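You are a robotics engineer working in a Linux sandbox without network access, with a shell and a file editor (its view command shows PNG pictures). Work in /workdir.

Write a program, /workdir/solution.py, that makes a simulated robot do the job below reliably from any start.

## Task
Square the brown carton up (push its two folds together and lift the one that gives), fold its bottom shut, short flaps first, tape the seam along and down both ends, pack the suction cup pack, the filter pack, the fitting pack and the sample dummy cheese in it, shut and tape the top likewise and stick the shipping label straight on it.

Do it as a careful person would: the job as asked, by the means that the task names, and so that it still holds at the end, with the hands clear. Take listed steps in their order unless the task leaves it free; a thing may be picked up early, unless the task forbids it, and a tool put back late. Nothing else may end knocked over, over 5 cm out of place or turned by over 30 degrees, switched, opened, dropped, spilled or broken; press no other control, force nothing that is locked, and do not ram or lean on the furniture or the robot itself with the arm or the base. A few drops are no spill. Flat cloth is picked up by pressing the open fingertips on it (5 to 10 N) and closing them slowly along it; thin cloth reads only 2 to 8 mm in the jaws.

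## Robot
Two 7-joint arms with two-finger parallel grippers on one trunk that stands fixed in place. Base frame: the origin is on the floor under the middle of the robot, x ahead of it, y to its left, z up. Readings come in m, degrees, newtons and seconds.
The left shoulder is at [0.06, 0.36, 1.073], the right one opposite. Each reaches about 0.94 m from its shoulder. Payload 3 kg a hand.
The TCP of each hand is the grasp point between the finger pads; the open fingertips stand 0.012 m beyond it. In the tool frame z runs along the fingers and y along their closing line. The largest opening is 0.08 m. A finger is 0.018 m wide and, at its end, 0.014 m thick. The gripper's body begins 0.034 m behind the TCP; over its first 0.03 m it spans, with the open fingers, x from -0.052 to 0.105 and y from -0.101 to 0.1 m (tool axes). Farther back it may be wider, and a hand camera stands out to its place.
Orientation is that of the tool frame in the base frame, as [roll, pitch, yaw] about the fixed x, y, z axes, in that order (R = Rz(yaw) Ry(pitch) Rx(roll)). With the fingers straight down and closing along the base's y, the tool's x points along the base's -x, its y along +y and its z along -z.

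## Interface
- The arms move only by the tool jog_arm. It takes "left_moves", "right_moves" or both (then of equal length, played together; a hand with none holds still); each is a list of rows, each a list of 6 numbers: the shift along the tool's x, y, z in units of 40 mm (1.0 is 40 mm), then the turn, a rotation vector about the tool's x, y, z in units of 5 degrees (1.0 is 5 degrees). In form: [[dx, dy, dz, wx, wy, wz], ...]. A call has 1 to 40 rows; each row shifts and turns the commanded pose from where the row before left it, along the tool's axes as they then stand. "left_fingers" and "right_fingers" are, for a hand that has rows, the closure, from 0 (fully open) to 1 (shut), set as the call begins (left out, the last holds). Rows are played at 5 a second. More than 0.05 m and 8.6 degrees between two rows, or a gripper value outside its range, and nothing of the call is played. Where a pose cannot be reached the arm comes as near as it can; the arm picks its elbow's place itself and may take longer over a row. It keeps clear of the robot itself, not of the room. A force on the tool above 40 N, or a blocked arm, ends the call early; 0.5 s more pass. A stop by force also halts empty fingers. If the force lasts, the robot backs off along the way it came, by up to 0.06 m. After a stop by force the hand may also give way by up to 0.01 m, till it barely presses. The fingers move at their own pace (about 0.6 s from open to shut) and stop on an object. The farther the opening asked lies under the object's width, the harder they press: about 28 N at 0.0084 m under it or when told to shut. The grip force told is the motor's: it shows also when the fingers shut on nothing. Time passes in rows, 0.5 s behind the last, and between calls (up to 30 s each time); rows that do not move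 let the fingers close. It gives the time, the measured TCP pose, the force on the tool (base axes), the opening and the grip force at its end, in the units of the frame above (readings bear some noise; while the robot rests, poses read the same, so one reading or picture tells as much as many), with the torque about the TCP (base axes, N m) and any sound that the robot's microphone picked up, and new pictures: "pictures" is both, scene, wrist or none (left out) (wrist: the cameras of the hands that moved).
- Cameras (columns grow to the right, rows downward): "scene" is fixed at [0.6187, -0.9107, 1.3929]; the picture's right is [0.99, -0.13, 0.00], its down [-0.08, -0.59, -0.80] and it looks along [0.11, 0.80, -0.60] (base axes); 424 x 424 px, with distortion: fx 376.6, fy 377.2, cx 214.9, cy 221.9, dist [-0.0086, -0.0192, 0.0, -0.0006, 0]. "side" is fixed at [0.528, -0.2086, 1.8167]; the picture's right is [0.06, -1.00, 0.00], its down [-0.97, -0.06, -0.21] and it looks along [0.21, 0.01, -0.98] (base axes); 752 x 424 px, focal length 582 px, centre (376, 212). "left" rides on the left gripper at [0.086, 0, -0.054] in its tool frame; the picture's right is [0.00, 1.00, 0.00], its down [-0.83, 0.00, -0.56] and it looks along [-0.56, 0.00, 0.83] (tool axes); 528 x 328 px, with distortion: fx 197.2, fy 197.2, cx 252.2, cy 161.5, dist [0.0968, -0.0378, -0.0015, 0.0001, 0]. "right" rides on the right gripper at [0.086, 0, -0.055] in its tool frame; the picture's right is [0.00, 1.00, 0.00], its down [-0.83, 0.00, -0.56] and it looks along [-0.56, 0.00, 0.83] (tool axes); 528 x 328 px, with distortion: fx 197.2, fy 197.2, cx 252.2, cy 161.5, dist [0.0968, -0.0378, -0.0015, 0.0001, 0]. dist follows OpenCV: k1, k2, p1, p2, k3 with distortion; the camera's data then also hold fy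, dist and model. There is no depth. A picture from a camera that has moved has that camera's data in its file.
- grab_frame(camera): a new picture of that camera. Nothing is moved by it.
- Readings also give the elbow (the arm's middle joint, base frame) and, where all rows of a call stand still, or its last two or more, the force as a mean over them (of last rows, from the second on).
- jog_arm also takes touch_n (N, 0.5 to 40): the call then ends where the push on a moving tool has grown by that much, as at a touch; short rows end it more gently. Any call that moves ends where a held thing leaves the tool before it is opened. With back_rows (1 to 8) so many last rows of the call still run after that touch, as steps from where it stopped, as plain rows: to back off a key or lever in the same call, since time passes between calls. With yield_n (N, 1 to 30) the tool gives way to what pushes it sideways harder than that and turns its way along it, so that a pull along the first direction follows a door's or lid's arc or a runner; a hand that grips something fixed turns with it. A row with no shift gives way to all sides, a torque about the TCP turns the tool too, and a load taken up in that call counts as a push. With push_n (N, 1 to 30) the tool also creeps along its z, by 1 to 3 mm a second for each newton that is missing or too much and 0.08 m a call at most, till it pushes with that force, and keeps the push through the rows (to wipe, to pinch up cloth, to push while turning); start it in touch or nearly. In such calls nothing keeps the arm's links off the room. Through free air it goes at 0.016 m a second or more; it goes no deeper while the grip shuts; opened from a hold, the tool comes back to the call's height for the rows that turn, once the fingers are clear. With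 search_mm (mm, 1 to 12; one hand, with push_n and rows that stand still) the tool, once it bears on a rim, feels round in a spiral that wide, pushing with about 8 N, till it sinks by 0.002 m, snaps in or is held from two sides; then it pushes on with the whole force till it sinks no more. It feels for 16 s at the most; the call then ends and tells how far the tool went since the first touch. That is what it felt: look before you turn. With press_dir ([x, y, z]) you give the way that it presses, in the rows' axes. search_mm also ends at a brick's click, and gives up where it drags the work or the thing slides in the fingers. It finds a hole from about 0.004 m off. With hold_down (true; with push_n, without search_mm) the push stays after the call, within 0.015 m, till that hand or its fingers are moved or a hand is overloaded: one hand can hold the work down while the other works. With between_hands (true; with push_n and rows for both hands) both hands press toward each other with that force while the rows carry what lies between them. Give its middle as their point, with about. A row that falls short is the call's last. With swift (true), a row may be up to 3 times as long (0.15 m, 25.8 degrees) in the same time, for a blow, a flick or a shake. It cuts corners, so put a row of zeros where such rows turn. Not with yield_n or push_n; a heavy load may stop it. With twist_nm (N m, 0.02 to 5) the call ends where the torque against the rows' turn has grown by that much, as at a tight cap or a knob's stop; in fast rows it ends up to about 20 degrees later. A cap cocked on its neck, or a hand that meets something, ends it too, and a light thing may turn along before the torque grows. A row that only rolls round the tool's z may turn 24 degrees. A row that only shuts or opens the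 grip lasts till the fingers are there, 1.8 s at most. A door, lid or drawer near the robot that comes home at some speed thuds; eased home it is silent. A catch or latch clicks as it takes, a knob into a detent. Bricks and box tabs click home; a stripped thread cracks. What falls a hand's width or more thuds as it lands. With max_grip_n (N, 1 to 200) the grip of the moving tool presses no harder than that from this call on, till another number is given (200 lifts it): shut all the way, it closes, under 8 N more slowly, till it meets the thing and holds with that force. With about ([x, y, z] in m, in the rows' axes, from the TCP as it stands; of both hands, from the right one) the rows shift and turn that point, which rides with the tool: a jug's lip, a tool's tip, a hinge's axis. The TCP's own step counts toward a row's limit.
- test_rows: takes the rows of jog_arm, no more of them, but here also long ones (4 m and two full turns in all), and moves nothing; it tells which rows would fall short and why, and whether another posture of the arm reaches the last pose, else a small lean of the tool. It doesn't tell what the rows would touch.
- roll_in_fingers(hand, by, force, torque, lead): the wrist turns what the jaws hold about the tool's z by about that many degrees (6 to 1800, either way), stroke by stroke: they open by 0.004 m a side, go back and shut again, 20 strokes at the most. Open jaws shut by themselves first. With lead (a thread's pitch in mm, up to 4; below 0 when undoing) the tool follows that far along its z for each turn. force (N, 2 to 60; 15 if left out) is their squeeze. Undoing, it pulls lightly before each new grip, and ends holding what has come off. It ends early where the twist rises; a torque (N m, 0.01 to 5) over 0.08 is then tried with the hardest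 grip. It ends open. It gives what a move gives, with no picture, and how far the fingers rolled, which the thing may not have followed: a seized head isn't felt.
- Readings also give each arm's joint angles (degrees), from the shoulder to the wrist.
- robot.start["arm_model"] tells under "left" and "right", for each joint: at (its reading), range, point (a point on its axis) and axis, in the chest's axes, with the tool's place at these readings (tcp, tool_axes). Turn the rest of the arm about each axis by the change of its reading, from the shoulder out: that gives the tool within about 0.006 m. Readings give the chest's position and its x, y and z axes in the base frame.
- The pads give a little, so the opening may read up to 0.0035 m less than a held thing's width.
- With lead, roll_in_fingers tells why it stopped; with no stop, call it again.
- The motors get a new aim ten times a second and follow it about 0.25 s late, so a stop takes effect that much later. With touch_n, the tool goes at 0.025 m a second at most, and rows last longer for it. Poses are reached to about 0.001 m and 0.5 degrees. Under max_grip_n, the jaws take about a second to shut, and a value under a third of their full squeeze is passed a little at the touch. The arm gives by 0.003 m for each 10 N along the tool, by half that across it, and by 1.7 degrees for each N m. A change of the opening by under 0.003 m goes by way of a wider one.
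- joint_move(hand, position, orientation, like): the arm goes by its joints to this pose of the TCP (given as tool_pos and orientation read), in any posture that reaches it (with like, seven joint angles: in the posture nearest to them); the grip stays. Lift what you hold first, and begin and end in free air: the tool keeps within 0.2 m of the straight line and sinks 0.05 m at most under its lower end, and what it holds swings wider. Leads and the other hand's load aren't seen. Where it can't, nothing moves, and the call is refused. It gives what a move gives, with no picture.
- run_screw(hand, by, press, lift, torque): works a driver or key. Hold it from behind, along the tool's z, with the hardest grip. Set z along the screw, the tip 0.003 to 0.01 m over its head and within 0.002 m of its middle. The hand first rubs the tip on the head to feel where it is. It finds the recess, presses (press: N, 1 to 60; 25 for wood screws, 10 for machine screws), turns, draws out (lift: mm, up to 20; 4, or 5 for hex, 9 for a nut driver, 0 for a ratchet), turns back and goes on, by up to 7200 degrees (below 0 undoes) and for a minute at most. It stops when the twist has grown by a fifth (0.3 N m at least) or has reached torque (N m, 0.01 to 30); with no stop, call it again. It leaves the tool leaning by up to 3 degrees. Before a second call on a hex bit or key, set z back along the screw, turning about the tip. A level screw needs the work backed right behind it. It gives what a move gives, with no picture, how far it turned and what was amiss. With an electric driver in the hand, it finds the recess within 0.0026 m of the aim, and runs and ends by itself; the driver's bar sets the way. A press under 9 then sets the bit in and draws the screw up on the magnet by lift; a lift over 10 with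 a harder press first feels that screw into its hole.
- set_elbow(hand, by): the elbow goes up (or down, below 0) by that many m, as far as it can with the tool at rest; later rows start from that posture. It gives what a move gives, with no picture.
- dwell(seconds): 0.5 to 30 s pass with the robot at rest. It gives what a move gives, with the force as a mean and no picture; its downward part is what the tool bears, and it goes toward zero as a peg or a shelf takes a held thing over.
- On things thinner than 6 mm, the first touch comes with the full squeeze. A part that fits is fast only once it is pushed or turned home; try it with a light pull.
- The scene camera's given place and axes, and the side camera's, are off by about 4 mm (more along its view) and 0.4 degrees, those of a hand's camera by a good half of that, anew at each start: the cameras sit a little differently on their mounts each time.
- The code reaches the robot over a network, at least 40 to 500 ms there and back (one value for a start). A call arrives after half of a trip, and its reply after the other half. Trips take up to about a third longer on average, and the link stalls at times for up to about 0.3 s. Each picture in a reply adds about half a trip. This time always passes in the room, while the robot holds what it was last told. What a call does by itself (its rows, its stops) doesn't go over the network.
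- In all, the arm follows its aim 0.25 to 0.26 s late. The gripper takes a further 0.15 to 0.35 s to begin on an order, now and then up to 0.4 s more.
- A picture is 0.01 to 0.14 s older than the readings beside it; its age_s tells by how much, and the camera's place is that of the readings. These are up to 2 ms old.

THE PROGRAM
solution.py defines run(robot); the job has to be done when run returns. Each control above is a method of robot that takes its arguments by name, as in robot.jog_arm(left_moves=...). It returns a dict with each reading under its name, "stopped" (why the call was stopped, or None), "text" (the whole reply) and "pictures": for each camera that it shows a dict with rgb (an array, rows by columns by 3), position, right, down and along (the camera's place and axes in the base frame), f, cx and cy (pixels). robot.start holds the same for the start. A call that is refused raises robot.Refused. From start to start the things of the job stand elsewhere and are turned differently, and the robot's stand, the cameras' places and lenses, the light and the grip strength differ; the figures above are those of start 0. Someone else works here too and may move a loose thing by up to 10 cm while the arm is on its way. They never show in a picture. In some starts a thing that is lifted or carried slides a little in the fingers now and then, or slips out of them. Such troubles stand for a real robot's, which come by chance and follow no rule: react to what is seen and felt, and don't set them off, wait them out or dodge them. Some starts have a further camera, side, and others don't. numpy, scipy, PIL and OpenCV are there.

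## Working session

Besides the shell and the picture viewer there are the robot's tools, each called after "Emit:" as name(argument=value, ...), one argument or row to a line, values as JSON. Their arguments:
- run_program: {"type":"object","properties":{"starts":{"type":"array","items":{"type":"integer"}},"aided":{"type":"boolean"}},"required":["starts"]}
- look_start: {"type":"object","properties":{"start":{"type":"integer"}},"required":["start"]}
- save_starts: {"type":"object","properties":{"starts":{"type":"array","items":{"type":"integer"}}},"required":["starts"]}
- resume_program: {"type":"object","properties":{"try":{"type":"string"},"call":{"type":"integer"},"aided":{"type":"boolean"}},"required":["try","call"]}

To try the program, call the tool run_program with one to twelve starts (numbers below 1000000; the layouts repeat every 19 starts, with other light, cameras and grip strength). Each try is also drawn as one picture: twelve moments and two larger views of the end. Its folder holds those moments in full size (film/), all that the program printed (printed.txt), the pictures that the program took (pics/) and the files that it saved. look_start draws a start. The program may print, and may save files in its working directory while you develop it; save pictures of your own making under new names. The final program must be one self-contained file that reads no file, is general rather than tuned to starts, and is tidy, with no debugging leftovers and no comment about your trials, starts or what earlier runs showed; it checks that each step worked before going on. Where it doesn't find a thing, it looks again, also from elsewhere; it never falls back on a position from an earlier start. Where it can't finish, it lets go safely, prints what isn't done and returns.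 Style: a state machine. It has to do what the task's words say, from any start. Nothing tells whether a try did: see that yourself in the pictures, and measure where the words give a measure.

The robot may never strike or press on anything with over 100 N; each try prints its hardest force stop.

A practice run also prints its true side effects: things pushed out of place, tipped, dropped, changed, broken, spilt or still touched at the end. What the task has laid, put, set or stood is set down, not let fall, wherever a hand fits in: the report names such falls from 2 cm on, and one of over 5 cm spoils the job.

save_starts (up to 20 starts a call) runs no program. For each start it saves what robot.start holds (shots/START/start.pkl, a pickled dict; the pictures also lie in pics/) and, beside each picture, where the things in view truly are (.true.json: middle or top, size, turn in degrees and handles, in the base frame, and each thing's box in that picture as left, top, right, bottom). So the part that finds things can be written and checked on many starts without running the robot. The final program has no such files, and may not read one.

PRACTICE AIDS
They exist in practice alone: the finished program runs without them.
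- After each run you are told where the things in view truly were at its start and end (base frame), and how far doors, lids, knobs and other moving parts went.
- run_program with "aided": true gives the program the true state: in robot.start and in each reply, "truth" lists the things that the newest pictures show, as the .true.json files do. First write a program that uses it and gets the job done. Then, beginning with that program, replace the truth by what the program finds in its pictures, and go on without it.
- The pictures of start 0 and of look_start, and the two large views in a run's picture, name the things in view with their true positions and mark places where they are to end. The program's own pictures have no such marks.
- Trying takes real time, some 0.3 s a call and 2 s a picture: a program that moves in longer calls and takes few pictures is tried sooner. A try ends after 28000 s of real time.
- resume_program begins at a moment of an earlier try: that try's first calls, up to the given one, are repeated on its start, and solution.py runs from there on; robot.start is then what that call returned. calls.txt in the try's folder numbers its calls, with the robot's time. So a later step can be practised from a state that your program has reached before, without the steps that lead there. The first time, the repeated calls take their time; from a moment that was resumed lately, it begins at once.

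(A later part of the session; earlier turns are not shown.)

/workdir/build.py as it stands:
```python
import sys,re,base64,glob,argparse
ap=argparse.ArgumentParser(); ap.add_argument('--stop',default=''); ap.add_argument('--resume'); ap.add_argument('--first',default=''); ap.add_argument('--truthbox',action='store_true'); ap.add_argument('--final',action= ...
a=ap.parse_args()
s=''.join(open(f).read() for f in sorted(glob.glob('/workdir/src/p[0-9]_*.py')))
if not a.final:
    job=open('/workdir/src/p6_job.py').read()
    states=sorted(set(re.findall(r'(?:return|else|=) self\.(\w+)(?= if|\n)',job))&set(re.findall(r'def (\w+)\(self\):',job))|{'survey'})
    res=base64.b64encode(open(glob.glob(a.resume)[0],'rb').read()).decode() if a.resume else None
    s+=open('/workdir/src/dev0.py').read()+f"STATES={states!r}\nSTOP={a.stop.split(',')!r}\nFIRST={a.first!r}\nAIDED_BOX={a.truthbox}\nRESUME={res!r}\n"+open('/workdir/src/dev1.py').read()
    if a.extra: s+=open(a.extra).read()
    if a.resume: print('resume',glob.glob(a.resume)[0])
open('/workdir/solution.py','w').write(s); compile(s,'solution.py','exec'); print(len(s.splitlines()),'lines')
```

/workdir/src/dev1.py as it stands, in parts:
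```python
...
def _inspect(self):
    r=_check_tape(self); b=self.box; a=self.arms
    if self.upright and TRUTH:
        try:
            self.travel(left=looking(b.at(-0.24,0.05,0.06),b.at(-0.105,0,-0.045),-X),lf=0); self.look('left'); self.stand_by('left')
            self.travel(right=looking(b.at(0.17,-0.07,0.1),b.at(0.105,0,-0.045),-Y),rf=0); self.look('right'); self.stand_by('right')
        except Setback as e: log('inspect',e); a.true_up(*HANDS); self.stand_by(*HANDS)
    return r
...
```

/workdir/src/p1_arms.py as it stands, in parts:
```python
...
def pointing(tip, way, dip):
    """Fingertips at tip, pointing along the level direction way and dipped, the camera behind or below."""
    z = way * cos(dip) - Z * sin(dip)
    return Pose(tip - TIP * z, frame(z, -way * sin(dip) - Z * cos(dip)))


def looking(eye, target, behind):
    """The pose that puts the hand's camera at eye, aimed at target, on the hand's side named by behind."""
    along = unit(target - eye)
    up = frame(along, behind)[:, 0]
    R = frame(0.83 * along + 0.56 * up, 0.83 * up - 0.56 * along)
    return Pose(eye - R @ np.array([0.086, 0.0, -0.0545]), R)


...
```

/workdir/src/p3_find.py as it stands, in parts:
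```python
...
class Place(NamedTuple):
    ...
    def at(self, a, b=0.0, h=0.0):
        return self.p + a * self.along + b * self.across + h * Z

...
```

```bash
cd /workdir && python3 - <<'E'
s=open('src/dev1.py').read()
s=s.replace("right=looking(b.at(0.17,-0.07,0.1),b.at(0.105,0,-0.045),-Y)","right=pointing(b.at(0.095,0,0.04),-b.along,90)")
open('src/dev1.py','w').write(s)
E
python3 build.py && python3 - < /tmp/lint.py; nproc; free -g; cat src/p3_find.py | sed -n 1,174p
```

```text
1953 lines
never used __getattr__
2
               total        used        free      shared  buff/cache   available
Mem:               3           0           3           0           0           3
Swap:              0           0           0

# ---------------------------------------------------------------- finding things that lie on the table

class Place(NamedTuple):
    """Where a thing lies: its middle on the table top and the heading of its long axis."""
    p: np.ndarray
    yaw: float
    score: float = 0.0

    @property
    def along(self):
        return heading(self.yaw)

    @property
    def across(self):
        return heading(self.yaw + 90)

    def at(self, a, b=0.0, h=0.0):
        return self.p + a * self.along + b * self.across + h * Z

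    def outside(self, points, half):
        """How far these points are outside a rectangle with these half sides round the thing."""
        d = np.asarray(points)[..., :2] - self.p[:2]
        a, b = np.abs(d @ self.along[:2]) - half[0], np.abs(d @ self.across[:2]) - half[1]
        return np.hypot(np.maximum(a, 0), np.maximum(b, 0)) + np.minimum(np.maximum(a, b), 0)


class Stencil:
    """Draws soft-edged shapes, in a thing's own axes, on a level grid."""

    def __init__(self, reach, pitch, yaw):
        grid = level_grid((0, 0, 0), (reach, reach), pitch)
        self.a, self.b, self.pitch = grid @ heading(yaw), grid @ heading(yaw + 90), pitch

    def box(self, half_a, half_b, a=0.0, b=0.0):
        inside = [np.clip(0.5 + (half - np.abs(d)) / self.pitch, 0, 1) for half, d in
                  ((half_a, self.a - a), (half_b, self.b - b))]
        return inside[0] * inside[1]

    def disc(self, radius):
        return np.clip(0.5 + (radius - np.hypot(self.a, self.b)) / self.pitch, 0, 1)


class Pattern(NamedTuple):
    """How a thing looks from above: draw gives (kind of pixel, weight, shape) for its parts."""
    height: float
    reach: float
    yaws: tuple
    least: float
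    draw: object

    def _best(self, shot, centre, half, pitch, yaws):
        rim = round(self.reach / pitch) * pitch
        half = [round(h / pitch) * pitch for h in half]
        grid, views, scores = level_grid(centre + self.height * Z, np.add(half, rim), pitch), {}, []
        for yaw in yaws:
            kernels = {}
            for kind, weight, shape in self.draw(Stencil(self.reach, pitch, yaw)):
                kernels[kind] = kernels.get(kind, 0) + weight * shape / shape.sum()
            for kind in kernels.keys() - views.keys():
                views[kind] = shot.sample(shot.map(kind), grid)
            score = sum(cv2.matchTemplate(views[kind], kernel.astype(np.float32), cv2.TM_CCORR)
                        for kind, kernel in kernels.items())
            _, top, _, (column, row) = cv2.minMaxLoc(score)
            scores.append(Place(centre + (column * pitch - half[0]) * X + (row * pitch - half[1]) * Y, yaw, top))
        return max(scores, key=lambda place: place.score)

    def find(self, shots, centre, half, yaws=None):
        """The best match in these pictures within half (x, y) of centre, or None."""
        first, last, step = yaws or self.yaws
        coarse = [(self._best(shot, centre, half, 0.003, np.arange(first, last + 1e-6, step)), shot) for shot in shots]
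        place, shot = max(coarse, key=lambda pair: pair[0].score)
        spread = np.linspace(-step, step, 13) if last > first else [0]
        place = self._best(shot, place.p, (0.007, 0.007), 0.001, place.yaw + np.array(spread))
        return place if place.score >= self.least else None


class Item(NamedTuple):
    """A thing to pack: its look, and how far below its top and aside of its middle it is held for that."""
    name: str
    size: tuple
    pattern: Pattern
    depth: float
    aside: float

    @property
    def half(self):
        return self.size[0] / 2, self.size[1] / 2

    @property
    def spans(self):
        return [(-half, half) for half in self.half]

    @property
    def round(self):
        return self.size[0] == self.size[1]


def pack(name, size, tint, depth):
    """A coloured box with a white label on its top."""
    def draw(s):
        label = s.box(0.45 * size[0], 0.29 * size[1])
        border = s.box(size[0] / 2, size[1] / 2) - label
        around = s.box(size[0] / 2 + 0.03, size[1] / 2 + 0.03) - s.box(size[0] / 2 + 0.02, size[1] / 2 + 0.02)
        return [(tint, 0.5, border), ("plain", -0.5, border), ("plain", 0.5, label), (tint, -0.5, label),
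                ("wood", -0.15, label), ("plain", -0.2, around)]
    return Item(name, size, Pattern(size[2], 0.075, (0, 170, 10), 0.42, draw), depth, 0.006)


def draw_cheese(s):
    sticker, rind = s.disc(0.015), s.disc(0.021) - s.disc(0.015)
    return [("blue", 0.55, sticker), ("blue", -0.5, rind), ("plain", 0.45, rind),
            ("blue", -0.8, s.disc(0.04) - s.disc(0.024))]


def draw_flat_carton(s):
    slots = s.box(0.003, 0.037, -0.0305, 0.085) + s.box(0.003, 0.037, -0.0305, -0.085)
    lettering = s.box(0.076, 0.008, 0.0745, 0.008)
    sheet = s.box(0.17, 0.115)
    return [("line", 1.0, slots), ("line", 1.0, lettering), ("line", -2.0, sheet), ("wood", 0.3, sheet),
            ("line", -0.5, s.box(0.003, 0.035, -0.0305))]


def draw_label(s):
    paper = s.box(0.057, 0.038)
    margin, around = paper - s.box(0.049, 0.032), s.box(0.065, 0.046) - paper
    return [("white", 0.2, paper), ("white", 0.5, margin), ("white", -0.6, around)]


def draw_label_on_feeder(s):
    return draw_label(s) + [("black", 0.3, s.box(0.047, 0.052, 0.02) - s.box(0.047, 0.04, 0.02))]


def draw_hub(s):
    hub, roll = s.disc(0.037), s.disc(0.053) - s.disc(0.039)
    return [("blue", 0.55, hub), ("blue", -0.5, roll), ("orange", 0.45, roll)]


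def draw_handle(s):
    handle = s.box(0.058, 0.012)
    return [("blue", 1.0, handle), ("blue", -0.8, s.box(0.07, 0.03, -0.012) - s.box(0.06, 0.012, -0.002))]


CHEESE = Pattern(0.036, 0.042, (0, 0, 1), 0.42, draw_cheese)
ITEMS = (pack("suction cup pack", (0.075, 0.046, 0.036), "green", 0.01),
         pack("filter pack", (0.062, 0.042, 0.040), "blue", 0.011),
         pack("fitting pack", (0.070, 0.044, 0.028), "orange", 0.015),
         Item("sample dummy cheese", (0.05, 0.05, 0.036), CHEESE, 0.02, 0.0))
FLAT_CARTON = Pattern(0.011, 0.21, (-170, -10, 4), 0.98, draw_flat_carton)
LABEL = Pattern(0.075, 0.09, (-80, 80, 8), 0.5, draw_label_on_feeder)
STUCK_LABEL = Pattern(0.003, 0.085, (-90, 84, 6), 0.35, draw_label)
HUB = Pattern(0.056, 0.055, (0, 0, 1), 0.45, draw_hub)
HANDLE = Pattern(0.04, 0.09, (-60, 60, 6), 0.4, draw_handle)


def find_gun(shots, centre, half):
    """The tape gun: the middle of its handle and the heading from there to its head."""
    hub = HUB.find(shots, centre, half)
    handle = hub and HANDLE.find(shots, hub.p - 0.11 * X, (0.06, 0.11))
    if not handle or abs(norm(hub.p - handle.p) - 0.13) > 0.025:
        return None
    gun = Place(hub.p, azimuth(hub.p - handle.p) - 12)
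    return Place(gun.at(-0.128, -0.027), gun.yaw, hub.score)


def find_roller(shot, expected, across):
    """How far to the left of its expected place the taped roller hangs, seen from along the seam; or None."""
    steps = 0.001 * np.arange(-100, 101)
    grid = expected + steps[None, :, None] * across + steps[60:140, None, None] * Z
    kernel = np.full((32, 76), -1.0, np.float32)
    kernel[10:, 14:-14] = 1
    match = cv2.matchTemplate(shot.sample(shot.map("orange"), grid), kernel / kernel.clip(0).sum(), cv2.TM_CCORR)
    _, score, _, (column, _) = cv2.minMaxLoc(match)
    return steps[column + 38] - 0.0005 if score > 0.45 else None
```

Emit:
run_program(
  starts=[29,38,30,25],
  aided=true,
)

```text
start 29: the program ran to its end; ended at 297 s after 106 calls; force stops 0; side effects: none; picture: runs/049_start29/film.png
truly, at the start (base frame, m): brown carton middle [0.691, -0.274, 0.742], turned -76.0 degrees; suction cup pack middle [0.808, 0.021, 0.758], turned -81.0 degrees; brown carton inside top [0.65, -0.284, 0.818], turned -76.0 degrees; filter pack middle [0.668, -0.082, 0.76], turned 155.0 degrees; fitting pack middle [0.733, 0.198, 0.754], turned -6.0 degrees; sample dummy cheese middle [0.707, -0.002, 0.758], turned 12.0 degrees; shipping label middle [0.92, -0.097, 0.815], turned -50.0 degrees; brown carton front bottom flap middle [0.607, -0.294, 0.742], turned to 0.0 degrees (shut 90.0, open 0.0); brown carton left bottom flap middle [0.604, -0.264, 0.748], turned to 0.0 degrees (shut 90.0, open 0.0); brown carton back bottom flap middle [0.643, -0.44, 0.751], turned to 0.0 degrees (shut 90.0, open 0.0); brown carton left wall middle [0.684, -0.245, 0.748], turned to 2.0 degrees (shut 90.0, open 0.0); brown carton back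 wall middle [0.727, -0.42, 0.751], turned to 178.0 degrees (shut 90.0, open 0.0); brown carton left top flap middle [0.764, -0.225, 0.748], turned to 0.0 degrees (shut 90.0, open 0.0); brown carton front top flap middle [0.775, -0.254, 0.742], turned to 0.0 degrees (shut 90.0, open 0.0); brown carton back top flap middle [0.81, -0.399, 0.751], turned to 0.0 degrees (shut 90.0, open 0.0)
truly, at the end (base frame, m): brown carton middle [0.715, -0.26, 0.864], turned 17.0 degrees; suction cup pack middle [0.808, 0.021, 0.758], turned -81.0 degrees; brown carton inside top [0.693, -0.186, 0.906], turned 17.0 degrees; filter pack middle [0.636, 0.084, 0.76], turned 178.0 degrees; fitting pack middle [0.733, 0.198, 0.754], turned -6.0 degrees; sample dummy cheese middle [0.707, -0.002, 0.758], turned 12.0 degrees; shipping label middle [0.92, -0.097, 0.815], turned -50.0 degrees; brown carton back bottom flap middle [0.672, -0.08, 0.934], turned to -55.1 degrees (shut 90.0, open 0.0); brown carton front bottom flap middle [0.724, -0.289, 0.934], turned to -54.8 degrees (shut 90.0, open 0.0); blue tape gun middle [0.781, -0.7, 0.769], turned 17.0 degrees; brown carton back wall middle [0.681, -0.11, 0.864], turned to 93.9 degrees (shut 90.0, open 0.0); brown carton right bottom flap middle [0.801, -0.154, 0.946], turned to -1.0 degrees (shut 90.0, open 0.0); brown carton left bottom flap middle [0.594, -0.215, 0.946], turned to -1.4 degrees (shut 90.0, open 0.0); brown carton back top flap middle [0.681, -0.11, 0.778], turned to 1.1 degrees (shut 90.0, open 0.0); brown carton right wall middle [0.8, -0.154, 0.864], turned to 86.1 degrees (shut 90.0, open 0.0); brown carton left wall middle [0.595, -0.215, 0.864], turned to 86.1 degrees (shut 90.0, open 0.0)
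truly, parts that move: brown carton front bottom flap turns from 90 (shut) to 0 (open) degrees: 0 at the start, -108.2 to 0.1 on the way, -54.8 at the end; brown carton left bottom flap turns from 90 (shut) to 0 (open) degrees: 0 at the start, -5.6 to 0 on the way, -1.4 at the end; brown carton back bottom flap turns from 90 (shut) to 0 (open) degrees: 0 at the start, -108.5 to 1.3 on the way, -55.1 at the end; brown carton left wall turns from 90 (shut) to 0 (open) degrees: 2 at the start, 2 to 134 on the way, 86.1 at the end; brown carton back wall turns from 90 (shut) to 0 (open) degrees: 178 at the start, 46 to 178 on the way, 93.9 at the end; brown carton left top flap turns from 90 (shut) to 0 (open) degrees: 0 at the start, 0 to 0 on the way, 0 at the end; brown carton front top flap turns from 90 (shut) to 0 (open) degrees: 0 at the start, 0 to 0.3 on the way, 0 at the end; brown carton back top flap turns from 90 (shut) to 0 (open) degrees: 0 at the start, 0 to 1.2 on the way, 1.1 at the end
fold_short_flaps: a hand met something on its way in
while letting go: a pose was out of reach
fold_short_flaps: a pose was out of reach
fold_short_flaps: a pose was out of reach
fold_short_flaps: a pose was out of reach
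Not done: shut and tape its bottom; pack the suction cup pack; pack the filter pack; pack the fitting pack; pack the sample dummy cheese; shut and tape its top; stick the label on

start 38: the program ran to its end; ended at 396 s after 152 calls; force stops 0; side effects: none; picture: runs/049_start38/film.png
truly, at the start (base frame, m): brown carton middle [0.667, -0.21, 0.742], turned -76.0 degrees; suction cup pack middle [0.607, 0.105, 0.758], turned -22.0 degrees; brown carton inside top [0.627, -0.22, 0.818], turned -76.0 degrees; filter pack middle [0.691, 0.004, 0.76], turned 52.0 degrees; fitting pack middle [0.772, 0.056, 0.754], turned 77.0 degrees; sample dummy cheese middle [0.779, 0.196, 0.758], turned -177.0 degrees; shipping label middle [0.872, 0.017, 0.815], turned -88.0 degrees; brown carton left bottom flap middle [0.58, -0.201, 0.748], turned to 0.0 degrees (shut 90.0, open 0.0); brown carton front bottom flap middle [0.584, -0.231, 0.742], turned to 0.0 degrees (shut 90.0, open 0.0); brown carton back bottom flap middle [0.62, -0.376, 0.751], turned to 0.0 degrees (shut 90.0, open 0.0); brown carton left wall middle [0.66, -0.181, 0.748], turned to 2.0 degrees (shut 90.0, open 0.0); brown carton back wall middle [0.704, -0.355, 0.751], turned to 178.0 degrees (shut 90.0, open 0.0); brown carton right wall middle [0.711, -0.385, 0.744], turned to 2.0 degrees (shut 90.0, open 0.0); brown carton left top flap middle [0.74, -0.161, 0.748], turned to 0.0 degrees (shut 90.0, open 0.0); brown carton front top flap middle [0.751, -0.189, 0.742], turned to 0.0 degrees (shut 90.0, open 0.0); brown carton back top flap middle [0.788, -0.334, 0.751], turned to 0.0 degrees (shut 90.0, open 0.0)
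truly, at the end (base frame, m): brown carton middle [0.719, -0.255, 0.864], turned 17.0 degrees; suction cup pack middle [0.607, 0.105, 0.758], turned -22.0 degrees; brown carton inside top [0.697, -0.182, 0.906], turned 17.0 degrees; filter pack middle [0.696, 0.073, 0.76], turned -16.0 degrees; fitting pack middle [0.587, 0.215, 0.754], turned 85.0 degrees; sample dummy cheese middle [0.779, 0.196, 0.758], turned -177.0 degrees; shipping label middle [0.872, 0.017, 0.815], turned -88.0 degrees; brown carton back bottom flap middle [0.673, -0.076, 0.934], turned to -55.9 degrees (shut 90.0, open 0.0); blue tape gun middle [0.722, -0.538, 0.769], turned 1.0 degrees; brown carton front bottom flap middle [0.729, -0.285, 0.934], turned to -54.1 degrees (shut 90.0, open 0.0); brown carton back wall middle [0.683, -0.106, 0.864], turned to 93.5 degrees (shut 90.0, open 0.0); brown carton right bottom flap middle [0.804, -0.149, 0.946], turned to -0.9 degrees (shut 90.0, open 0.0); brown carton left bottom flap middle [0.598, -0.212, 0.946], turned to -1.4 degrees (shut 90.0, open 0.0); brown carton back top flap middle [0.683, -0.106, 0.778], turned to 0.7 degrees (shut 90.0, open 0.0); brown carton right wall middle [0.803, -0.149, 0.864], turned to 86.5 degrees (shut 90.0, open 0.0); label feeder middle [0.898, 0.017, 0.777], turned -88.0 degrees
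truly, parts that move: brown carton left bottom flap turns from 90 (shut) to 0 (open) degrees: 0 at the start, -5.6 to 0 on the way, -1.4 at the end; brown carton front bottom flap turns from 90 (shut) to 0 (open) degrees: 0 at the start, -108.3 to 0.1 on the way, -54.1 at the end; brown carton back bottom flap turns from 90 (shut) to 0 (open) degrees: 0 at the start, -111.1 to 0.5 on the way, -55.9 at the end; brown carton left wall turns from 90 (shut) to 0 (open) degrees: 2 at the start, 2 to 134.8 on the way, 86.5 at the end; brown carton back wall turns from 90 (shut) to 0 (open) degrees: 178 at the start, 45.2 to 178 on the way, 93.5 at the end; brown carton right wall turns from 90 (shut) to 0 (open) degrees: 2 at the start, 2 to 134.8 on the way, 86.5 at the end; brown carton left top flap turns from 90 (shut) to 0 (open) degrees: 0 at the start, 0 to 0 on the way, 0 at the end; brown carton front top flap turns from 90 (shut) to 0 (open) degrees: 0 at the start, 0 to 1.6 on the way, 0.3 at the end
true_up: a pose was out of reach
fold_short_flaps: a hand met something on its way in
while letting go: a pose was out of reach
fold_short_flaps: a pose was out of reach
fold_short_flaps: a pose was out of reach
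fold_short_flaps: a pose was out of reach
Not done: shut and tape its bottom; pack the suction cup pack; pack the filter pack; pack the fitting pack; pack the sample dummy cheese; shut and tape its top; stick the label on

start 30: the program ran to its end; ended at 586 s after 199 calls; force stops 0; side effects: none; picture: runs/049_start30/film.png
truly, at the start (base frame, m): brown carton middle [0.686, -0.232, 0.742], turned -72.0 degrees; suction cup pack middle [0.782, 0.138, 0.758], turned 78.0 degrees; brown carton inside top [0.646, -0.246, 0.818], turned -72.0 degrees; filter pack middle [0.713, -0.043, 0.76], turned 80.0 degrees; fitting pack middle [0.865, -0.016, 0.754], turned 12.0 degrees; sample dummy cheese middle [0.652, 0.159, 0.758], turned -41.0 degrees; shipping label middle [0.891, 0.094, 0.815], turned -93.0 degrees; brown carton left bottom flap middle [0.599, -0.23, 0.748], turned to 0.0 degrees (shut 90.0, open 0.0); brown carton front bottom flap middle [0.604, -0.26, 0.742], turned to 0.0 degrees (shut 90.0, open 0.0); brown carton back bottom flap middle [0.652, -0.402, 0.751], turned to 0.0 degrees (shut 90.0, open 0.0); brown carton left wall middle [0.677, -0.204, 0.748], turned to 2.0 degrees (shut 90.0, open 0.0); brown carton right bottom flap middle [0.665, -0.429, 0.744], turned to -0.0 degrees (shut 90.0, open 0.0); brown carton back wall middle [0.734, -0.375, 0.751], turned to 178.0 degrees (shut 90.0, open 0.0); label feeder middle [0.916, 0.093, 0.777], turned -93.0 degrees; brown carton left top flap middle [0.755, -0.178, 0.748], turned to 0.0 degrees (shut 90.0, open 0.0); brown carton front top flap middle [0.768, -0.205, 0.742], turned to 0.0 degrees (shut 90.0, open 0.0)
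truly, at the end (base frame, m): brown carton middle [0.724, -0.244, 0.864], turned 22.0 degrees; suction cup pack middle [0.733, 0.137, 0.758], turned 77.0 degrees; brown carton inside top [0.696, -0.173, 0.906], turned 22.0 degrees; filter pack middle [0.696, 0.037, 0.76], turned 118.0 degrees; fitting pack middle [0.6, 0.06, 0.754], turned 5.0 degrees; sample dummy cheese middle [0.652, 0.159, 0.758], turned -41.0 degrees; shipping label middle [0.891, 0.094, 0.815], turned -93.0 degrees; brown carton back bottom flap middle [0.671, -0.067, 0.934], turned to -55.1 degrees (shut 90.0, open 0.0); blue tape gun middle [0.774, -0.61, 0.769], turned -11.0 degrees; brown carton back wall middle [0.682, -0.096, 0.864], turned to 95.8 degrees (shut 90.0, open 0.0); brown carton front bottom flap middle [0.736, -0.273, 0.935], turned to -54.0 degrees (shut 90.0, open 0.0); brown carton right bottom flap middle [0.804, -0.131, 0.946], turned to -1.1 degrees (shut 90.0, open 0.0); brown carton right wall middle [0.803, -0.131, 0.864], turned to 84.2 degrees (shut 90.0, open 0.0); label feeder middle [0.916, 0.093, 0.777], turned -93.0 degrees; brown carton back top flap middle [0.682, -0.097, 0.778], turned to 0.9 degrees (shut 90.0, open 0.0); brown carton left bottom flap middle [0.603, -0.209, 0.946], turned to -1.3 degrees (shut 90.0, open 0.0)
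truly, parts that move: brown carton left bottom flap turns from 90 (shut) to 0 (open) degrees: 0 at the start, -5 to 0 on the way, -1.3 at the end; brown carton front bottom flap turns from 90 (shut) to 0 (open) degrees: 0 at the start, -106.9 to 1.8 on the way, -54 at the end; brown carton back bottom flap turns from 90 (shut) to 0 (open) degrees: 0 at the start, -108.6 to 0.8 on the way, -55.1 at the end; brown carton left wall turns from 90 (shut) to 0 (open) degrees: 2 at the start, 2 to 132.7 on the way, 84.2 at the end; brown carton right bottom flap turns from 90 (shut) to 0 (open) degrees: -0 at the start, -1.9 to -0 on the way, -1.1 at the end; brown carton back wall turns from 90 (shut) to 0 (open) degrees: 178 at the start, 47.3 to 178 on the way, 95.8 at the end; brown carton left top flap turns from 90 (shut) to 0 (open) degrees: 0 at the start, 0 to 0 on the way, 0 at the end; brown carton front top flap turns from 90 (shut) to 0 (open) degrees: 0 at the start, -0.2 to 1.6 on the way, -0.2 at the end
fold_short_flaps: a hand met something on its way in
while letting go: a pose was out of reach
fold_short_flaps: a pose was out of reach
fold_short_flaps: a pose was out of reach
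fold_short_flaps: a pose was out of reach
Not done: shut and tape its bottom; pack the suction cup pack; pack the filter pack; pack the fitting pack; pack the sample dummy cheese; shut and tape its top; stick the label on

start 25: the program ran to its end; ended at 424 s after 167 calls; force stops 0; side effects: none; picture: runs/049_start25/film.png
truly, at the start (base frame, m): brown carton middle [0.665, -0.257, 0.742], turned -95.0 degrees; suction cup pack middle [0.634, -0.067, 0.758], turned 103.0 degrees; brown carton inside top [0.623, -0.254, 0.818], turned -95.0 degrees; filter pack middle [0.664, 0.062, 0.76], turned -31.0 degrees; fitting pack middle [0.847, 0.071, 0.754], turned 32.0 degrees; sample dummy cheese middle [0.689, 0.159, 0.758], turned 175.0 degrees; shipping label middle [0.824, -0.052, 0.815], turned -95.0 degrees; brown carton back bottom flap middle [0.566, -0.399, 0.751], turned to 0.0 degrees (shut 90.0, open 0.0); brown carton front bottom flap middle [0.579, -0.25, 0.742], turned to 0.0 degrees (shut 90.0, open 0.0); brown carton left bottom flap middle [0.585, -0.22, 0.748], turned to 0.0 degrees (shut 90.0, open 0.0); brown carton back wall middle [0.653, -0.407, 0.751], turned to 178.0 degrees (shut 90.0, open 0.0); brown carton left wall middle [0.668, -0.227, 0.748], turned to 2.0 degrees (shut 90.0, open 0.0); brown carton back top flap middle [0.739, -0.414, 0.751], turned to 0.0 degrees (shut 90.0, open 0.0); brown carton left top flap middle [0.75, -0.234, 0.748], turned to 0.0 degrees (shut 90.0, open 0.0); brown carton front top flap middle [0.751, -0.265, 0.742], turned to 0.0 degrees (shut 90.0, open 0.0); label feeder middle [0.85, -0.054, 0.777], turned -95.0 degrees
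truly, at the end (base frame, m): brown carton middle [0.708, -0.29, 0.79], turned -162.0 degrees; suction cup pack middle [0.587, 0.001, 0.758], turned 111.0 degrees; brown carton inside top [0.684, -0.217, 0.748], turned -162.0 degrees; filter pack middle [0.664, 0.062, 0.76], turned -31.0 degrees; fitting pack middle [0.833, 0.117, 0.754], turned 32.0 degrees; sample dummy cheese middle [0.689, 0.159, 0.758], turned 175.0 degrees; shipping label middle [0.824, -0.052, 0.815], turned -95.0 degrees; brown carton back top flap middle [0.658, -0.144, 0.876], turned to -0.2 degrees (shut 90.0, open 0.0); brown carton back wall middle [0.658, -0.144, 0.79], turned to 90.5 degrees (shut 90.0, open 0.0); brown carton left top flap middle [0.784, -0.184, 0.872], turned to 0.0 degrees (shut 90.0, open 0.0); brown carton right top flap middle [0.582, -0.251, 0.872], turned to -0.0 degrees (shut 90.0, open 0.0); brown carton front top flap middle [0.707, -0.289, 0.876], turned to 1.1 degrees (shut 90.0, open 0.0); brown carton left wall middle [0.784, -0.184, 0.79], turned to 89.5 degrees (shut 90.0, open 0.0); brown carton back bottom flap middle [0.67, -0.181, 0.742], turned to 90.1 degrees (shut 90.0, open 0.0); brown carton right wall middle [0.582, -0.251, 0.79], turned to 89.5 degrees (shut 90.0, open 0.0); label feeder middle [0.85, -0.054, 0.777], turned -95.0 degrees
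truly, parts that move: brown carton back bottom flap turns from 90 (shut) to 0 (open) degrees: 0 at the start, -108.9 to 90.3 on the way, 90.1 at the end; brown carton front bottom flap turns from 90 (shut) to 0 (open) degrees: 0 at the start, -107.6 to 90.3 on the way, 90.1 at the end; brown carton left bottom flap turns from 90 (shut) to 0 (open) degrees: 0 at the start, -5.3 to 110.5 on the way, 89.8 at the end; brown carton back wall turns from 90 (shut) to 0 (open) degrees: 178 at the start, 46.7 to 178 on the way, 90.5 at the end; brown carton left wall turns from 90 (shut) to 0 (open) degrees: 2 at the start, 2 to 133.3 on the way, 89.5 at the end; brown carton back top flap turns from 90 (shut) to 0 (open) degrees: 0 at the start, -2 to 8.8 on the way, -0.2 at the end; brown carton left top flap turns from 90 (shut) to 0 (open) degrees: 0 at the start, 0 to 0 on the way, 0 at the end; brown carton front top flap turns from 90 (shut) to 0 (open) degrees: 0 at the start, -1.2 to 4.8 on the way, 1.1 at the end
fold_short_flaps: a hand met something on its way in
while letting go: a pose was out of reach
turn_over: a pose was out of reach
while letting go: a pose was out of reach
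see_again: a pose was out of reach
while letting go: a pose was out of reach
Not done: pack the suction cup pack; pack the filter pack; pack the fitting pack; pack the sample dummy cheese; shut and tape its top; stick the label on
```

```bash
cd /workdir; for s in 29 38 30 25; do echo == $s; grep -E "STATE|PRINT" runs/049_start$s/log.txt | cut -c1-80 | sed -n '1p;$p'; grep STATE runs/049_start$s/log.txt | tail -1; done; awk '/STATE stand_up/{f=1} f' runs/049_start29/log.txt | cut -c1-230
```

```text
== 29
STATE survey call 0 t=0 00:15:52
PRINT Not done: shut and tape its bottom; pack the suction cup pack; pack the fi
STATE fold_short_flaps call 100 t=279 00:25:04
== 38
STATE survey call 0 t=0 00:15:52
PRINT Not done: shut and tape its bottom; pack the suction cup pack; pack the fi
STATE fold_short_flaps call 146 t=381 00:28:28
== 30
STATE survey call 0 t=0 00:15:52
PRINT Not done: shut and tape its bottom; pack the suction cup pack; pack the fi
STATE fold_short_flaps call 193 t=570 00:34:44
== 25
STATE survey call 0 t=0 00:15:52
PRINT Not done: pack the suction cup pack; pack the filter pack; pack the fittin
STATE see_again_top call 163 t=418 00:31:59
STATE stand_up call 45 t=114 00:19:45
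# 46 travel:1089 t=119 L[0.503 -0.276 0.876] F[0 0 -0] w0.0562 q[78 51 -18 94 -126 56 71] R[0.662 -0.602 1.080] F[1 1 1] w0.0480 q[-10 28 -14 76 1 90 -23]
# 47 reach_in:1107 t=122 L[0.551 -0.276 0.880] F[1 0 0] w0.0562 q[73 54 -18 87 -128 52 71]
# 48 stand_up:1358 t=124 L[0.551 -0.276 0.880] F[-0 -0 -0] w0.0032 q[73 54 -18 87 -128 51 70]
# 49 stand_up:1367 t=133 L[0.642 -0.163 0.986] F[-0 -1 -1] w0.0032 q[40 38 4 82 -19 42 39]
# 50 stand_up:1367 t=135 L[0.656 -0.147 0.985] F[-0 0 -1] w0.0032 q[44 39 -1 79 -19 47 54]
# 51 stand_up:1369 t=137 L[0.657 -0.147 0.975] F[-0 1 0] w0.0032 q[44 40 -2 79 -19 46 55] STOP touch
# 52 stand_up:1370 t=139 L[0.657 -0.147 0.975] F[-0 -0 -0] w0.0398 q[44 40 -2 79 -19 46 55]
# 53 stand_up:1372 t=140 L[0.638 -0.147 1.023] F[0 0 -0] w0.0398 q[45 34 -1 82 -19 50 55]
STATE true_up call 53 t=140 00:20:39
# 54 travel:1089 t=144 L[0.663 0.180 1.081] F[-1 0 -0] w0.0398 q[16 24 -1 82 4 89 15]
# 55 travel:1089 t=147 R[0.712 -0.216 1.094] F[0 -0 -1] w0.0799 q[13 33 -2 66 4 96 11]
# 56 look right ['see_box', 'look_from']
    truebox [ 0.706  -0.214   0.9118] yaw 0.0 skew -27.1 | [0.672, -0.283, 0.864] yaw 0.0 tilt 90 bb=0 bt=0 bw=117 fb=0 ft=0 lb=0 lw=63 rb=0 rw=63
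    box [ 0.7088 -0.2132  0.9118] yaw 0.0 skew -26.5 score 0.58 up 0.03
# 57 travel:1089 t=155 L[0.663 -0.145 1.018] F[0 -1 -0] w0.0361 q[44 38 -1 78 -20 49 54] R[0.750 -0.280 1.019] F[-0 -0 -0] w0.0357 q[-11 29 22 88 -12 63 -166]
# 58 reach_in:1107 t=158 L[0.661 -0.144 0.973] F[0 -0 0] w0.0361 q[44 40 -2 80 -22 44 56] R[0.754 -0.283 0.973] F[-0 1 1] w0.0357 q[-11 33 21 90 -13 59 -166]
# 59 true_up:1403 t=159 L[0.662 -0.144 0.974] F[1 1 2] w0.0032 q[44 40 -2 80 -21 44 56] R[0.754 -0.281 0.973] F[0 1 1] w0.0032 q[-11 32 22 90 -14 58 -166]
# 60 true_up:1407 t=165 L[0.503 -0.160 0.978] F[1 -0 -0] w0.0032 q[54 23 -2 106 -28 40 73] R[0.769 -0.270 0.978] F[-2 -0 -1] w0.0032 q[-9 35 21 85 -14 61 -165]
# 61 wait:260 t=178 L[0.504 -0.160 0.978] F[2 -0 1] w0.0032 q[54 23 -2 106 -28 40 72] R[0.769 -0.270 0.978] F[-2 -1 -1] w0.0032 q[-9 35 21 85 -14 61 -165]
# 62 look scene ['true_up', '_logged_wait']
    truth [0.687, -0.271, 0.869] 0.0 91 bb=0 bw=46 fb=-1 lb=-6 lt=0 lw=134 rb=-1 rt=0 rw=134
# 63 true_up:1409 t=182 L[0.607 -0.138 0.974] F[2 -0 4] w0.0032 q[47 32 -3 94 -24 40 61] R[0.769 -0.292 0.973] F[-0 -0 1] w0.0032 q[-11 35 21 86 -14 60 -167]
# 64 true_up:1410 t=184 L[0.607 -0.138 0.974] F[-1 0 -1] w0.0283 q[47 32 -3 94 -24 40 61] R[0.769 -0.292 0.972] F[0 0 0] w0.0280 q[-11 35 21 86 -14 60 -167]
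# 65 true_up:1411 t=186 L[0.605 -0.138 1.020] F[-0 0 0] w0.0283 q[47 28 -2 92 -23 45 59] R[0.770 -0.290 1.024] F[0 0 0] w0.0280 q[-11 32 22 82 -13 66 -167]
STATE true_up call 65 t=186 00:22:20
# 66 travel:1089 t=189 L[0.663 0.181 1.085] F[-0 -0 -1] w0.0283 q[17 24 -2 81 4 90 14]
# 67 travel:1089 t=195 R[0.693 -0.216 1.093] F[-0 0 -0] w0.0800 q[12 29 -0 72 3 94 12]
# 68 look right ['see_box', 'look_from']
    truebox [ 0.687  -0.215   0.9118] yaw 0.0 skew 0.3 | [0.688, -0.292, 0.864] yaw 0.0 tilt 90 bb=0 bt=1 bw=90 fb=0 ft=0 lb=-2 lw=90 rb=-1 rw=90
    box [ 0.6876 -0.2144  0.9118] yaw 0.1 skew 0.4 score 0.55 up 0.03
STATE spread_flaps call 68 t=195 00:22:38
# 69 travel:1089 t=200 L[0.676 -0.160 1.006] F[0 0 -0] w0.0482 q[21 44 22 72 12 48 -61] R[0.672 -0.269 1.008] F[0 -1 -1] w0.0478 q[-10 16 12 109 32 58 -106]
# 70 reach_in:1107 t=203 L[0.671 -0.161 0.974] F[1 0 1] w0.0482 q[21 46 22 74 12 45 -62] R[0.673 -0.268 0.975] F[-1 0 -1] w0.0478 q[-10 19 12 110 33 54 -108]
# 71 spread_flaps:1424 t=207 L[0.673 -0.082 0.911] F[-1 -1 5] w0.0482 q[29 46 9 75 -2 57 -54] R[0.674 -0.348 0.909] F[-0 1 5] w0.0478 q[-3 23 3 113 6 45 -94]
# 72 spread_flaps:1428 t=209 L[0.673 -0.081 0.986] F[-0 -0 0] w0.0482 q[28 42 10 71 -2 65 -54] R[0.673 -0.347 0.987] F[0 -1 -0] w0.0478 q[-3 16 3 110 5 54 -93]
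STATE fold_short_flaps call 72 t=209 00:23:05
# 73 fold_short_flaps:1440 t=215 L[0.527 -0.214 0.957] F[0 0 1] w0.0561 q[117 78 -75 105 4 14 82] R[0.814 -0.216 1.049] F[0 0 -1] w0.0560 q[15 47 -7 51 5 82 9]
# 74 fold_short_flaps:1442 t=216 R[0.814 -0.213 1.000] F[-0 0 0] w0.0560 q[15 48 -7 57 5 76 9]
# 75 reach_in:1107 t=217 L[0.530 -0.215 0.958] F[0 -0 0] w0.0561 q[116 78 -75 105 4 14 82] R[0.814 -0.213 0.996] F[0 -0 0] w0.0560 q[15 48 -7 58 5 75 9] STOP touch
PRINT fold_short_flaps: a hand met something on its way in
# 76 open_and_rise:1072 t=219 L[0.530 -0.215 0.958] F[-1 -0 0] w0.0762 q[116 78 -75 105 4 14 82]
# 77 open_and_rise:1074 t=221 L[0.494 -0.215 0.986] F[0 0 1] w0.0762 q[123 75 -77 109 4 16 80]
# 78 travel:1089 t=222 L[0.494 -0.214 1.045] F[0 -1 -1] w0.0762 q[124 70 -81 109 2 18 76] >>left hand out of reach, approached as far as the arm can: row 2 (row 2: the arm would meet the other arm; short by 0.005 m and 0.0 degrees
PRINT while letting go: a pose was out of reach
# 79 open_and_rise:1072 t=224 R[0.814 -0.213 0.996] F[0 -0 -0] w0.0760 q[15 48 -7 58 5 75 9]
# 80 open_and_rise:1074 t=226 R[0.812 -0.213 1.051] F[1 0 -0] w0.0760 q[15 47 -7 50 5 83 9]
# 81 travel:1089 t=229 R[0.664 -0.601 1.081] F[0 -0 -0] w0.0760 q[-9 29 -15 75 2 90 -23]
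STATE see_again call 81 t=229 00:23:43
# 82 travel:1089 t=233 L[0.659 0.181 1.082] F[0 -0 1] w0.0762 q[55 33 -53 82 27 93 0]
# 83 travel:1089 t=236 R[0.691 -0.216 1.092] F[1 0 -0] w0.0800 q[14 28 -3 74 4 93 11]
# 84 look right ['see_box', 'look_from']
    truebox [ 0.698  -0.185   0.9118] yaw 17.0 skew -3.9 | [0.715, -0.26, 0.864] yaw 17.0 tilt 90 bb=-55 bw=94 fb=-55 ft=0 lb=-1 lt=0 lw=86 rb=-1 rw=86
    box [ 0.7032 -0.213   0.9118] yaw 4.8 skew 0.4 score 0.40 spread 0.018
    truebox [ 0.698  -0.185   0.9118] yaw 17.0 skew -3.9 | [0.715, -0.26, 0.864] yaw 17.0 tilt 90 bb=-55 bw=94 fb=-55 ft=0 lb=-1 lt=0 lw=86 rb=-1 rw=86
    box [ 0.6976 -0.1838  0.9118] yaw 16.2 skew 0.4 score 0.56 spread 0.11
STATE fold_short_flaps call 84 t=236 00:23:56
# 85 fold_short_flaps:1440 t=241 L[0.487 -0.016 0.956] F[0 0 -1] w0.0561 q[134 75 -79 138 6 14 86] R[0.811 -0.151 1.051] F[-0 -1 -1] w0.0558 q[16 58 -0 30 0 92 -0] >>right hand out of reach, approached as far as the arm can: row 1
PRINT fold_short_flaps: a pose was out of reach
# 86 open_and_rise:1072 t=243 L[0.487 -0.016 0.956] F[-0 0 -1] w0.0761 q[134 75 -79 138 6 14 86]
# 87 open_and_rise:1074 t=245 L[0.450 -0.026 0.984] F[0 -0 1] w0.0761 q[141 74 -83 140 6 19 85]
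# 88 travel:1089 t=249 L[0.662 0.179 1.081] F[1 1 -0] w0.0761 q[55 34 -54 81 28 94 0]
# 89 open_and_rise:1072 t=251 R[0.811 -0.151 1.051] F[0 -0 0] w0.0760 q[16 59 -0 30 0 92 -0]
# 90 travel:1089 t=254 R[0.665 -0.599 1.084] F[0 1 0] w0.0760 q[-9 29 -14 75 1 91 -23]
STATE see_again call 90 t=254 00:24:19
# 91 travel:1089 t=258 R[0.702 -0.184 1.088] F[-0 0 -0] w0.0800 q[15 32 -2 68 4 94 14]
# 92 look right ['see_box', 'look_from']
    truebox [ 0.698  -0.185   0.9118] yaw 17.0 skew -3.9 | [0.715, -0.26, 0.864] yaw 17.0 tilt 90 bb=-55 bt=1 bw=94 fb=-55 ft=0 lb=-1 lw=86 rb=-1 rw=86
    box [ 0.6976 -0.1838  0.9118] yaw 16.2 skew 0.4 score 0.59 spread 0.018
STATE fold_short_flaps call 92 t=258 00:24:29
# 93 fold_short_flaps:1440 t=262 L[0.483 -0.017 0.958] F[0 -0 -1] w0.0562 q[135 77 -79 138 13 14 82] R[0.809 -0.152 1.054] F[-0 0 -1] w0.0559 q[16 56 -1 34 1 90 0] >>right hand out of reach, approached as far as the arm can: row 1
PRINT fold_short_flaps: a pose was out of reach
# 94 open_and_rise:1072 t=264 L[0.483 -0.017 0.958] F[0 -0 0] w0.0760 q[135 77 -79 138 13 14 82]
# 95 open_and_rise:1074 t=266 L[0.448 -0.027 0.987] F[-1 1 -0] w0.0760 q[142 75 -83 140 10 19 82]
# 96 travel:1089 t=270 L[0.664 0.180 1.081] F[0 -0 0] w0.0760 q[54 34 -54 80 28 94 0]
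# 97 open_and_rise:1072 t=272 R[0.810 -0.152 1.054] F[-1 0 0] w0.0757 q[16 56 -1 34 1 91 0]
# 98 travel:1089 t=275 R[0.659 -0.601 1.083] F[-1 -1 -0] w0.0757 q[-11 28 -13 76 0 90 -23]
STATE see_again call 98 t=275 00:24:56
# 99 travel:1089 t=279 R[0.706 -0.183 1.091] F[0 -1 -0] w0.0799 q[14 34 -0 65 4 96 14]
# 100 look right ['see_box', 'look_from']
    truebox [ 0.698  -0.185   0.9118] yaw 17.0 skew -3.9 | [0.715, -0.26, 0.864] yaw 17.0 tilt 90 bb=-55 bt=1 bw=94 fb=-55 ft=0 lb=-1 lw=86 rb=-1 rw=86
    box [ 0.6986 -0.1838  0.9118] yaw 16.5 skew 0.4 score 0.58 spread 0.018
STATE fold_short_flaps call 100 t=279 00:25:04
# 101 fold_short_flaps:1440 t=284 L[0.483 -0.018 0.958] F[0 -1 1] w0.0559 q[135 78 -79 137 14 15 81] R[0.812 -0.149 1.053] F[0 -1 1] w0.0559 q[15 60 0 28 -0 93 -0] >>right hand out of reach, approached as far as the arm can: row 1
PRINT fold_short_flaps: a pose was out of reach
# 102 open_and_rise:1072 t=286 R[0.812 -0.149 1.053] F[1 1 0] w0.0761 q[15 60 0 28 -0 93 -0]
# 103 travel:1089 t=289 R[0.661 -0.602 1.082] F[-0 0 -0] w0.0761 q[-11 28 -12 76 -0 90 -23]
# 104 open_and_rise:1072 t=291 L[0.484 -0.018 0.958] F[-0 -0 1] w0.0761 q[135 78 -79 137 14 15 80]
# 105 open_and_rise:1074 t=293 L[0.446 -0.029 0.987] F[-1 0 0] w0.0761 q[142 75 -83 140 9 20 83]
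# 106 travel:1089 t=297 L[0.662 0.180 1.082] F[0 1 -0] w0.0761 q[55 34 -54 81 28 94 0]
PRINT Not done: shut and tape its bottom; pack the suction cup pack; pack the filter pack; pack the fitting pack; pack the sample dummy cheese; shut and tape its top; stick the label on
END t=297 calls 106
```

```bash
cd /workdir && for r in 046_start23 049_start38 049_start30 049_start25; do echo == $r; grep -A6 "STATE fold_short_flaps " runs/$r/log.txt | head -8 | cut -c1-230; done; sed -n 73,78p runs/049_start29/calls.txt | cut -c1-400; ls runs/049_start29 runs/049_start29/film
```

```text
== 046_start23
STATE fold_short_flaps call 67 t=193 23:36:41
# 68 fold_short_flaps:1441 t=199 L[0.541 -0.208 0.959] F[0 0 0] w0.0560 q[114 76 -74 105 -1 12 85] R[0.829 -0.210 1.050] F[-0 0 -0] w0.0560 q[11 59 -1 29 1 92 11]
# 69 fold_short_flaps:1443 t=200 R[0.830 -0.210 1.000] F[-1 0 0] w0.0560 q[13 54 -3 47 3 80 11]
# 70 reach_in:1104 t=202 L[0.570 -0.208 0.959] F[-1 0 0] w0.0560 q[110 76 -74 101 -1 11 84] R[0.831 -0.211 0.965] F[-0 -1 -0] w0.0560 q[13 54 -3 51 3 75 10]
# 71 fold_short_flaps:1447 t=207 L[0.626 -0.209 0.913] F[2 -0 4] w0.0563 q[86 60 -50 86 -3 20 67] R[0.773 -0.209 0.913] F[-4 0 4] w0.0560 q[14 42 -3 81 2 58 11]
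# 72 wait:260 t=210 L[0.626 -0.209 0.913] F[2 -1 3] w0.0563 q[86 60 -50 86 -3 20 67] R[0.773 -0.209 0.912] F[-6 1 4] w0.0560 q[14 42 -3 81 2 58 11]
# 73 look scene ['fold_short_flaps', '_logged_wait']
== 049_start38
STATE fold_short_flaps call 118 t=317 00:26:41
# 119 fold_short_flaps:1440 t=322 L[0.534 -0.210 0.960] F[0 -0 -1] w0.0562 q[118 90 -80 103 36 18 60] R[0.818 -0.207 1.049] F[-1 -1 -1] w0.0560 q[15 50 -8 45 6 85 9]
# 120 fold_short_flaps:1442 t=323 R[0.820 -0.209 1.001] F[-0 -0 1] w0.0560 q[15 50 -7 54 6 77 8]
# 121 reach_in:1107 t=324 L[0.538 -0.211 0.959] F[0 1 0] w0.0562 q[118 88 -79 102 33 18 62] R[0.821 -0.209 0.996] F[-0 0 1] w0.0560 q[15 50 -7 53 6 77 8] STOP touch
PRINT fold_short_flaps: a hand met something on its way in
# 122 open_and_rise:1072 t=326 L[0.538 -0.211 0.959] F[-0 -1 -0] w0.0764 q[118 88 -79 102 33 18 62]
# 123 open_and_rise:1074 t=328 L[0.500 -0.211 0.986] F[-0 1 2] w0.0764 q[124 86 -81 107 32 20 61]
--
== 049_start30
STATE fold_short_flaps call 163 t=497 00:33:03
# 164 fold_short_flaps:1440 t=502 L[0.531 -0.209 0.963] F[0 0 -0] w0.0562 q[116 77 -75 106 4 13 81] R[0.817 -0.212 1.053] F[-1 0 -0] w0.0561 q[14 49 -5 47 4 84 10]
# 165 fold_short_flaps:1442 t=504 R[0.819 -0.210 1.002] F[-1 0 0] w0.0561 q[14 49 -5 55 4 76 10]
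# 166 reach_in:1107 t=505 L[0.535 -0.208 0.961] F[0 -0 -0] w0.0562 q[116 77 -75 106 4 12 81] R[0.819 -0.210 0.996] F[-0 0 0] w0.0561 q[14 49 -5 55 4 76 10] STOP touch
PRINT fold_short_flaps: a hand met something on its way in
# 167 open_and_rise:1072 t=507 L[0.535 -0.209 0.961] F[-1 -0 0] w0.0765 q[116 77 -75 106 4 12 81]
# 168 open_and_rise:1074 t=509 L[0.497 -0.208 0.988] F[1 0 -0] w0.0765 q[123 74 -78 111 4 14 80]
--
== 049_start25
STATE fold_short_flaps call 77 t=198 00:22:59
# 78 fold_short_flaps:1440 t=203 L[0.519 -0.253 0.958] F[-0 0 -0] w0.0562 q[114 78 -74 96 1 21 85] R[0.804 -0.247 1.050] F[-1 -0 1] w0.0560 q[14 42 -10 59 7 79 5]
# 79 fold_short_flaps:1442 t=204 R[0.805 -0.249 1.001] F[-0 0 1] w0.0560 q[14 43 -9 65 7 72 5]
# 80 reach_in:1107 t=206 L[0.522 -0.253 0.959] F[0 1 0] w0.0562 q[114 78 -74 96 1 21 85] R[0.805 -0.250 0.996] F[-2 -1 1] w0.0560 q[14 43 -9 66 7 72 5] STOP touch
PRINT fold_short_flaps: a hand met something on its way in
# 81 open_and_rise:1072 t=207 L[0.522 -0.253 0.958] F[-0 1 0] w0.0764 q[114 78 -74 96 1 21 85]
# 82 open_and_rise:1074 t=209 L[0.486 -0.252 0.987] F[0 0 1] w0.0764 q[120 74 -76 101 1 22 84]
--
73 214.6 s jog_arm
74 215.9 s jog_arm
75 217.3 s jog_arm
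76 219.4 s jog_arm
77 221.0 s jog_arm
78 222.3 s jog_arm
runs/049_start29:
calls.txt
film
film.png
log.txt
pics
printed.txt
shot_004_right.pkl
shot_005_left.pkl
shot_007_right.pkl
shot_013_left.pkl
shot_016_right.pkl
shot_019_left.pkl
shot_029_left.pkl
shot_032_right.pkl
shot_039_right.pkl
shot_056_right.pkl
shot_062_scene.pkl
shot_068_right.pkl
shot_084_right.pkl
shot_092_right.pkl
shot_100_right.pkl
solution.py
state_000_survey.pkl
state_016_clear_room.pkl
state_029_clear_room.pkl
state_029_lay_straight.pkl
state_037_lay_straight.pkl
state_039_square_up.pkl
state_045_stand_up.pkl
state_053_true_up.pkl
state_065_true_up.pkl
state_068_spread_flaps.pkl
state_072_fold_short_flaps.pkl
state_081_see_again.pkl
state_084_fold_short_flaps.pkl
state_090_see_again.pkl
state_092_fold_short_flaps.pkl
state_098_see_again.pkl
state_100_fold_short_flaps.pkl

runs/049_start29/film:
00_0s.png
01_24s.png
02_45s.png
03_56s.png
04_75s.png
05_97s.png
06_133s.png
07_165s.png
08_189s.png
09_215s.png
10_258s.png
11_297s.png
```

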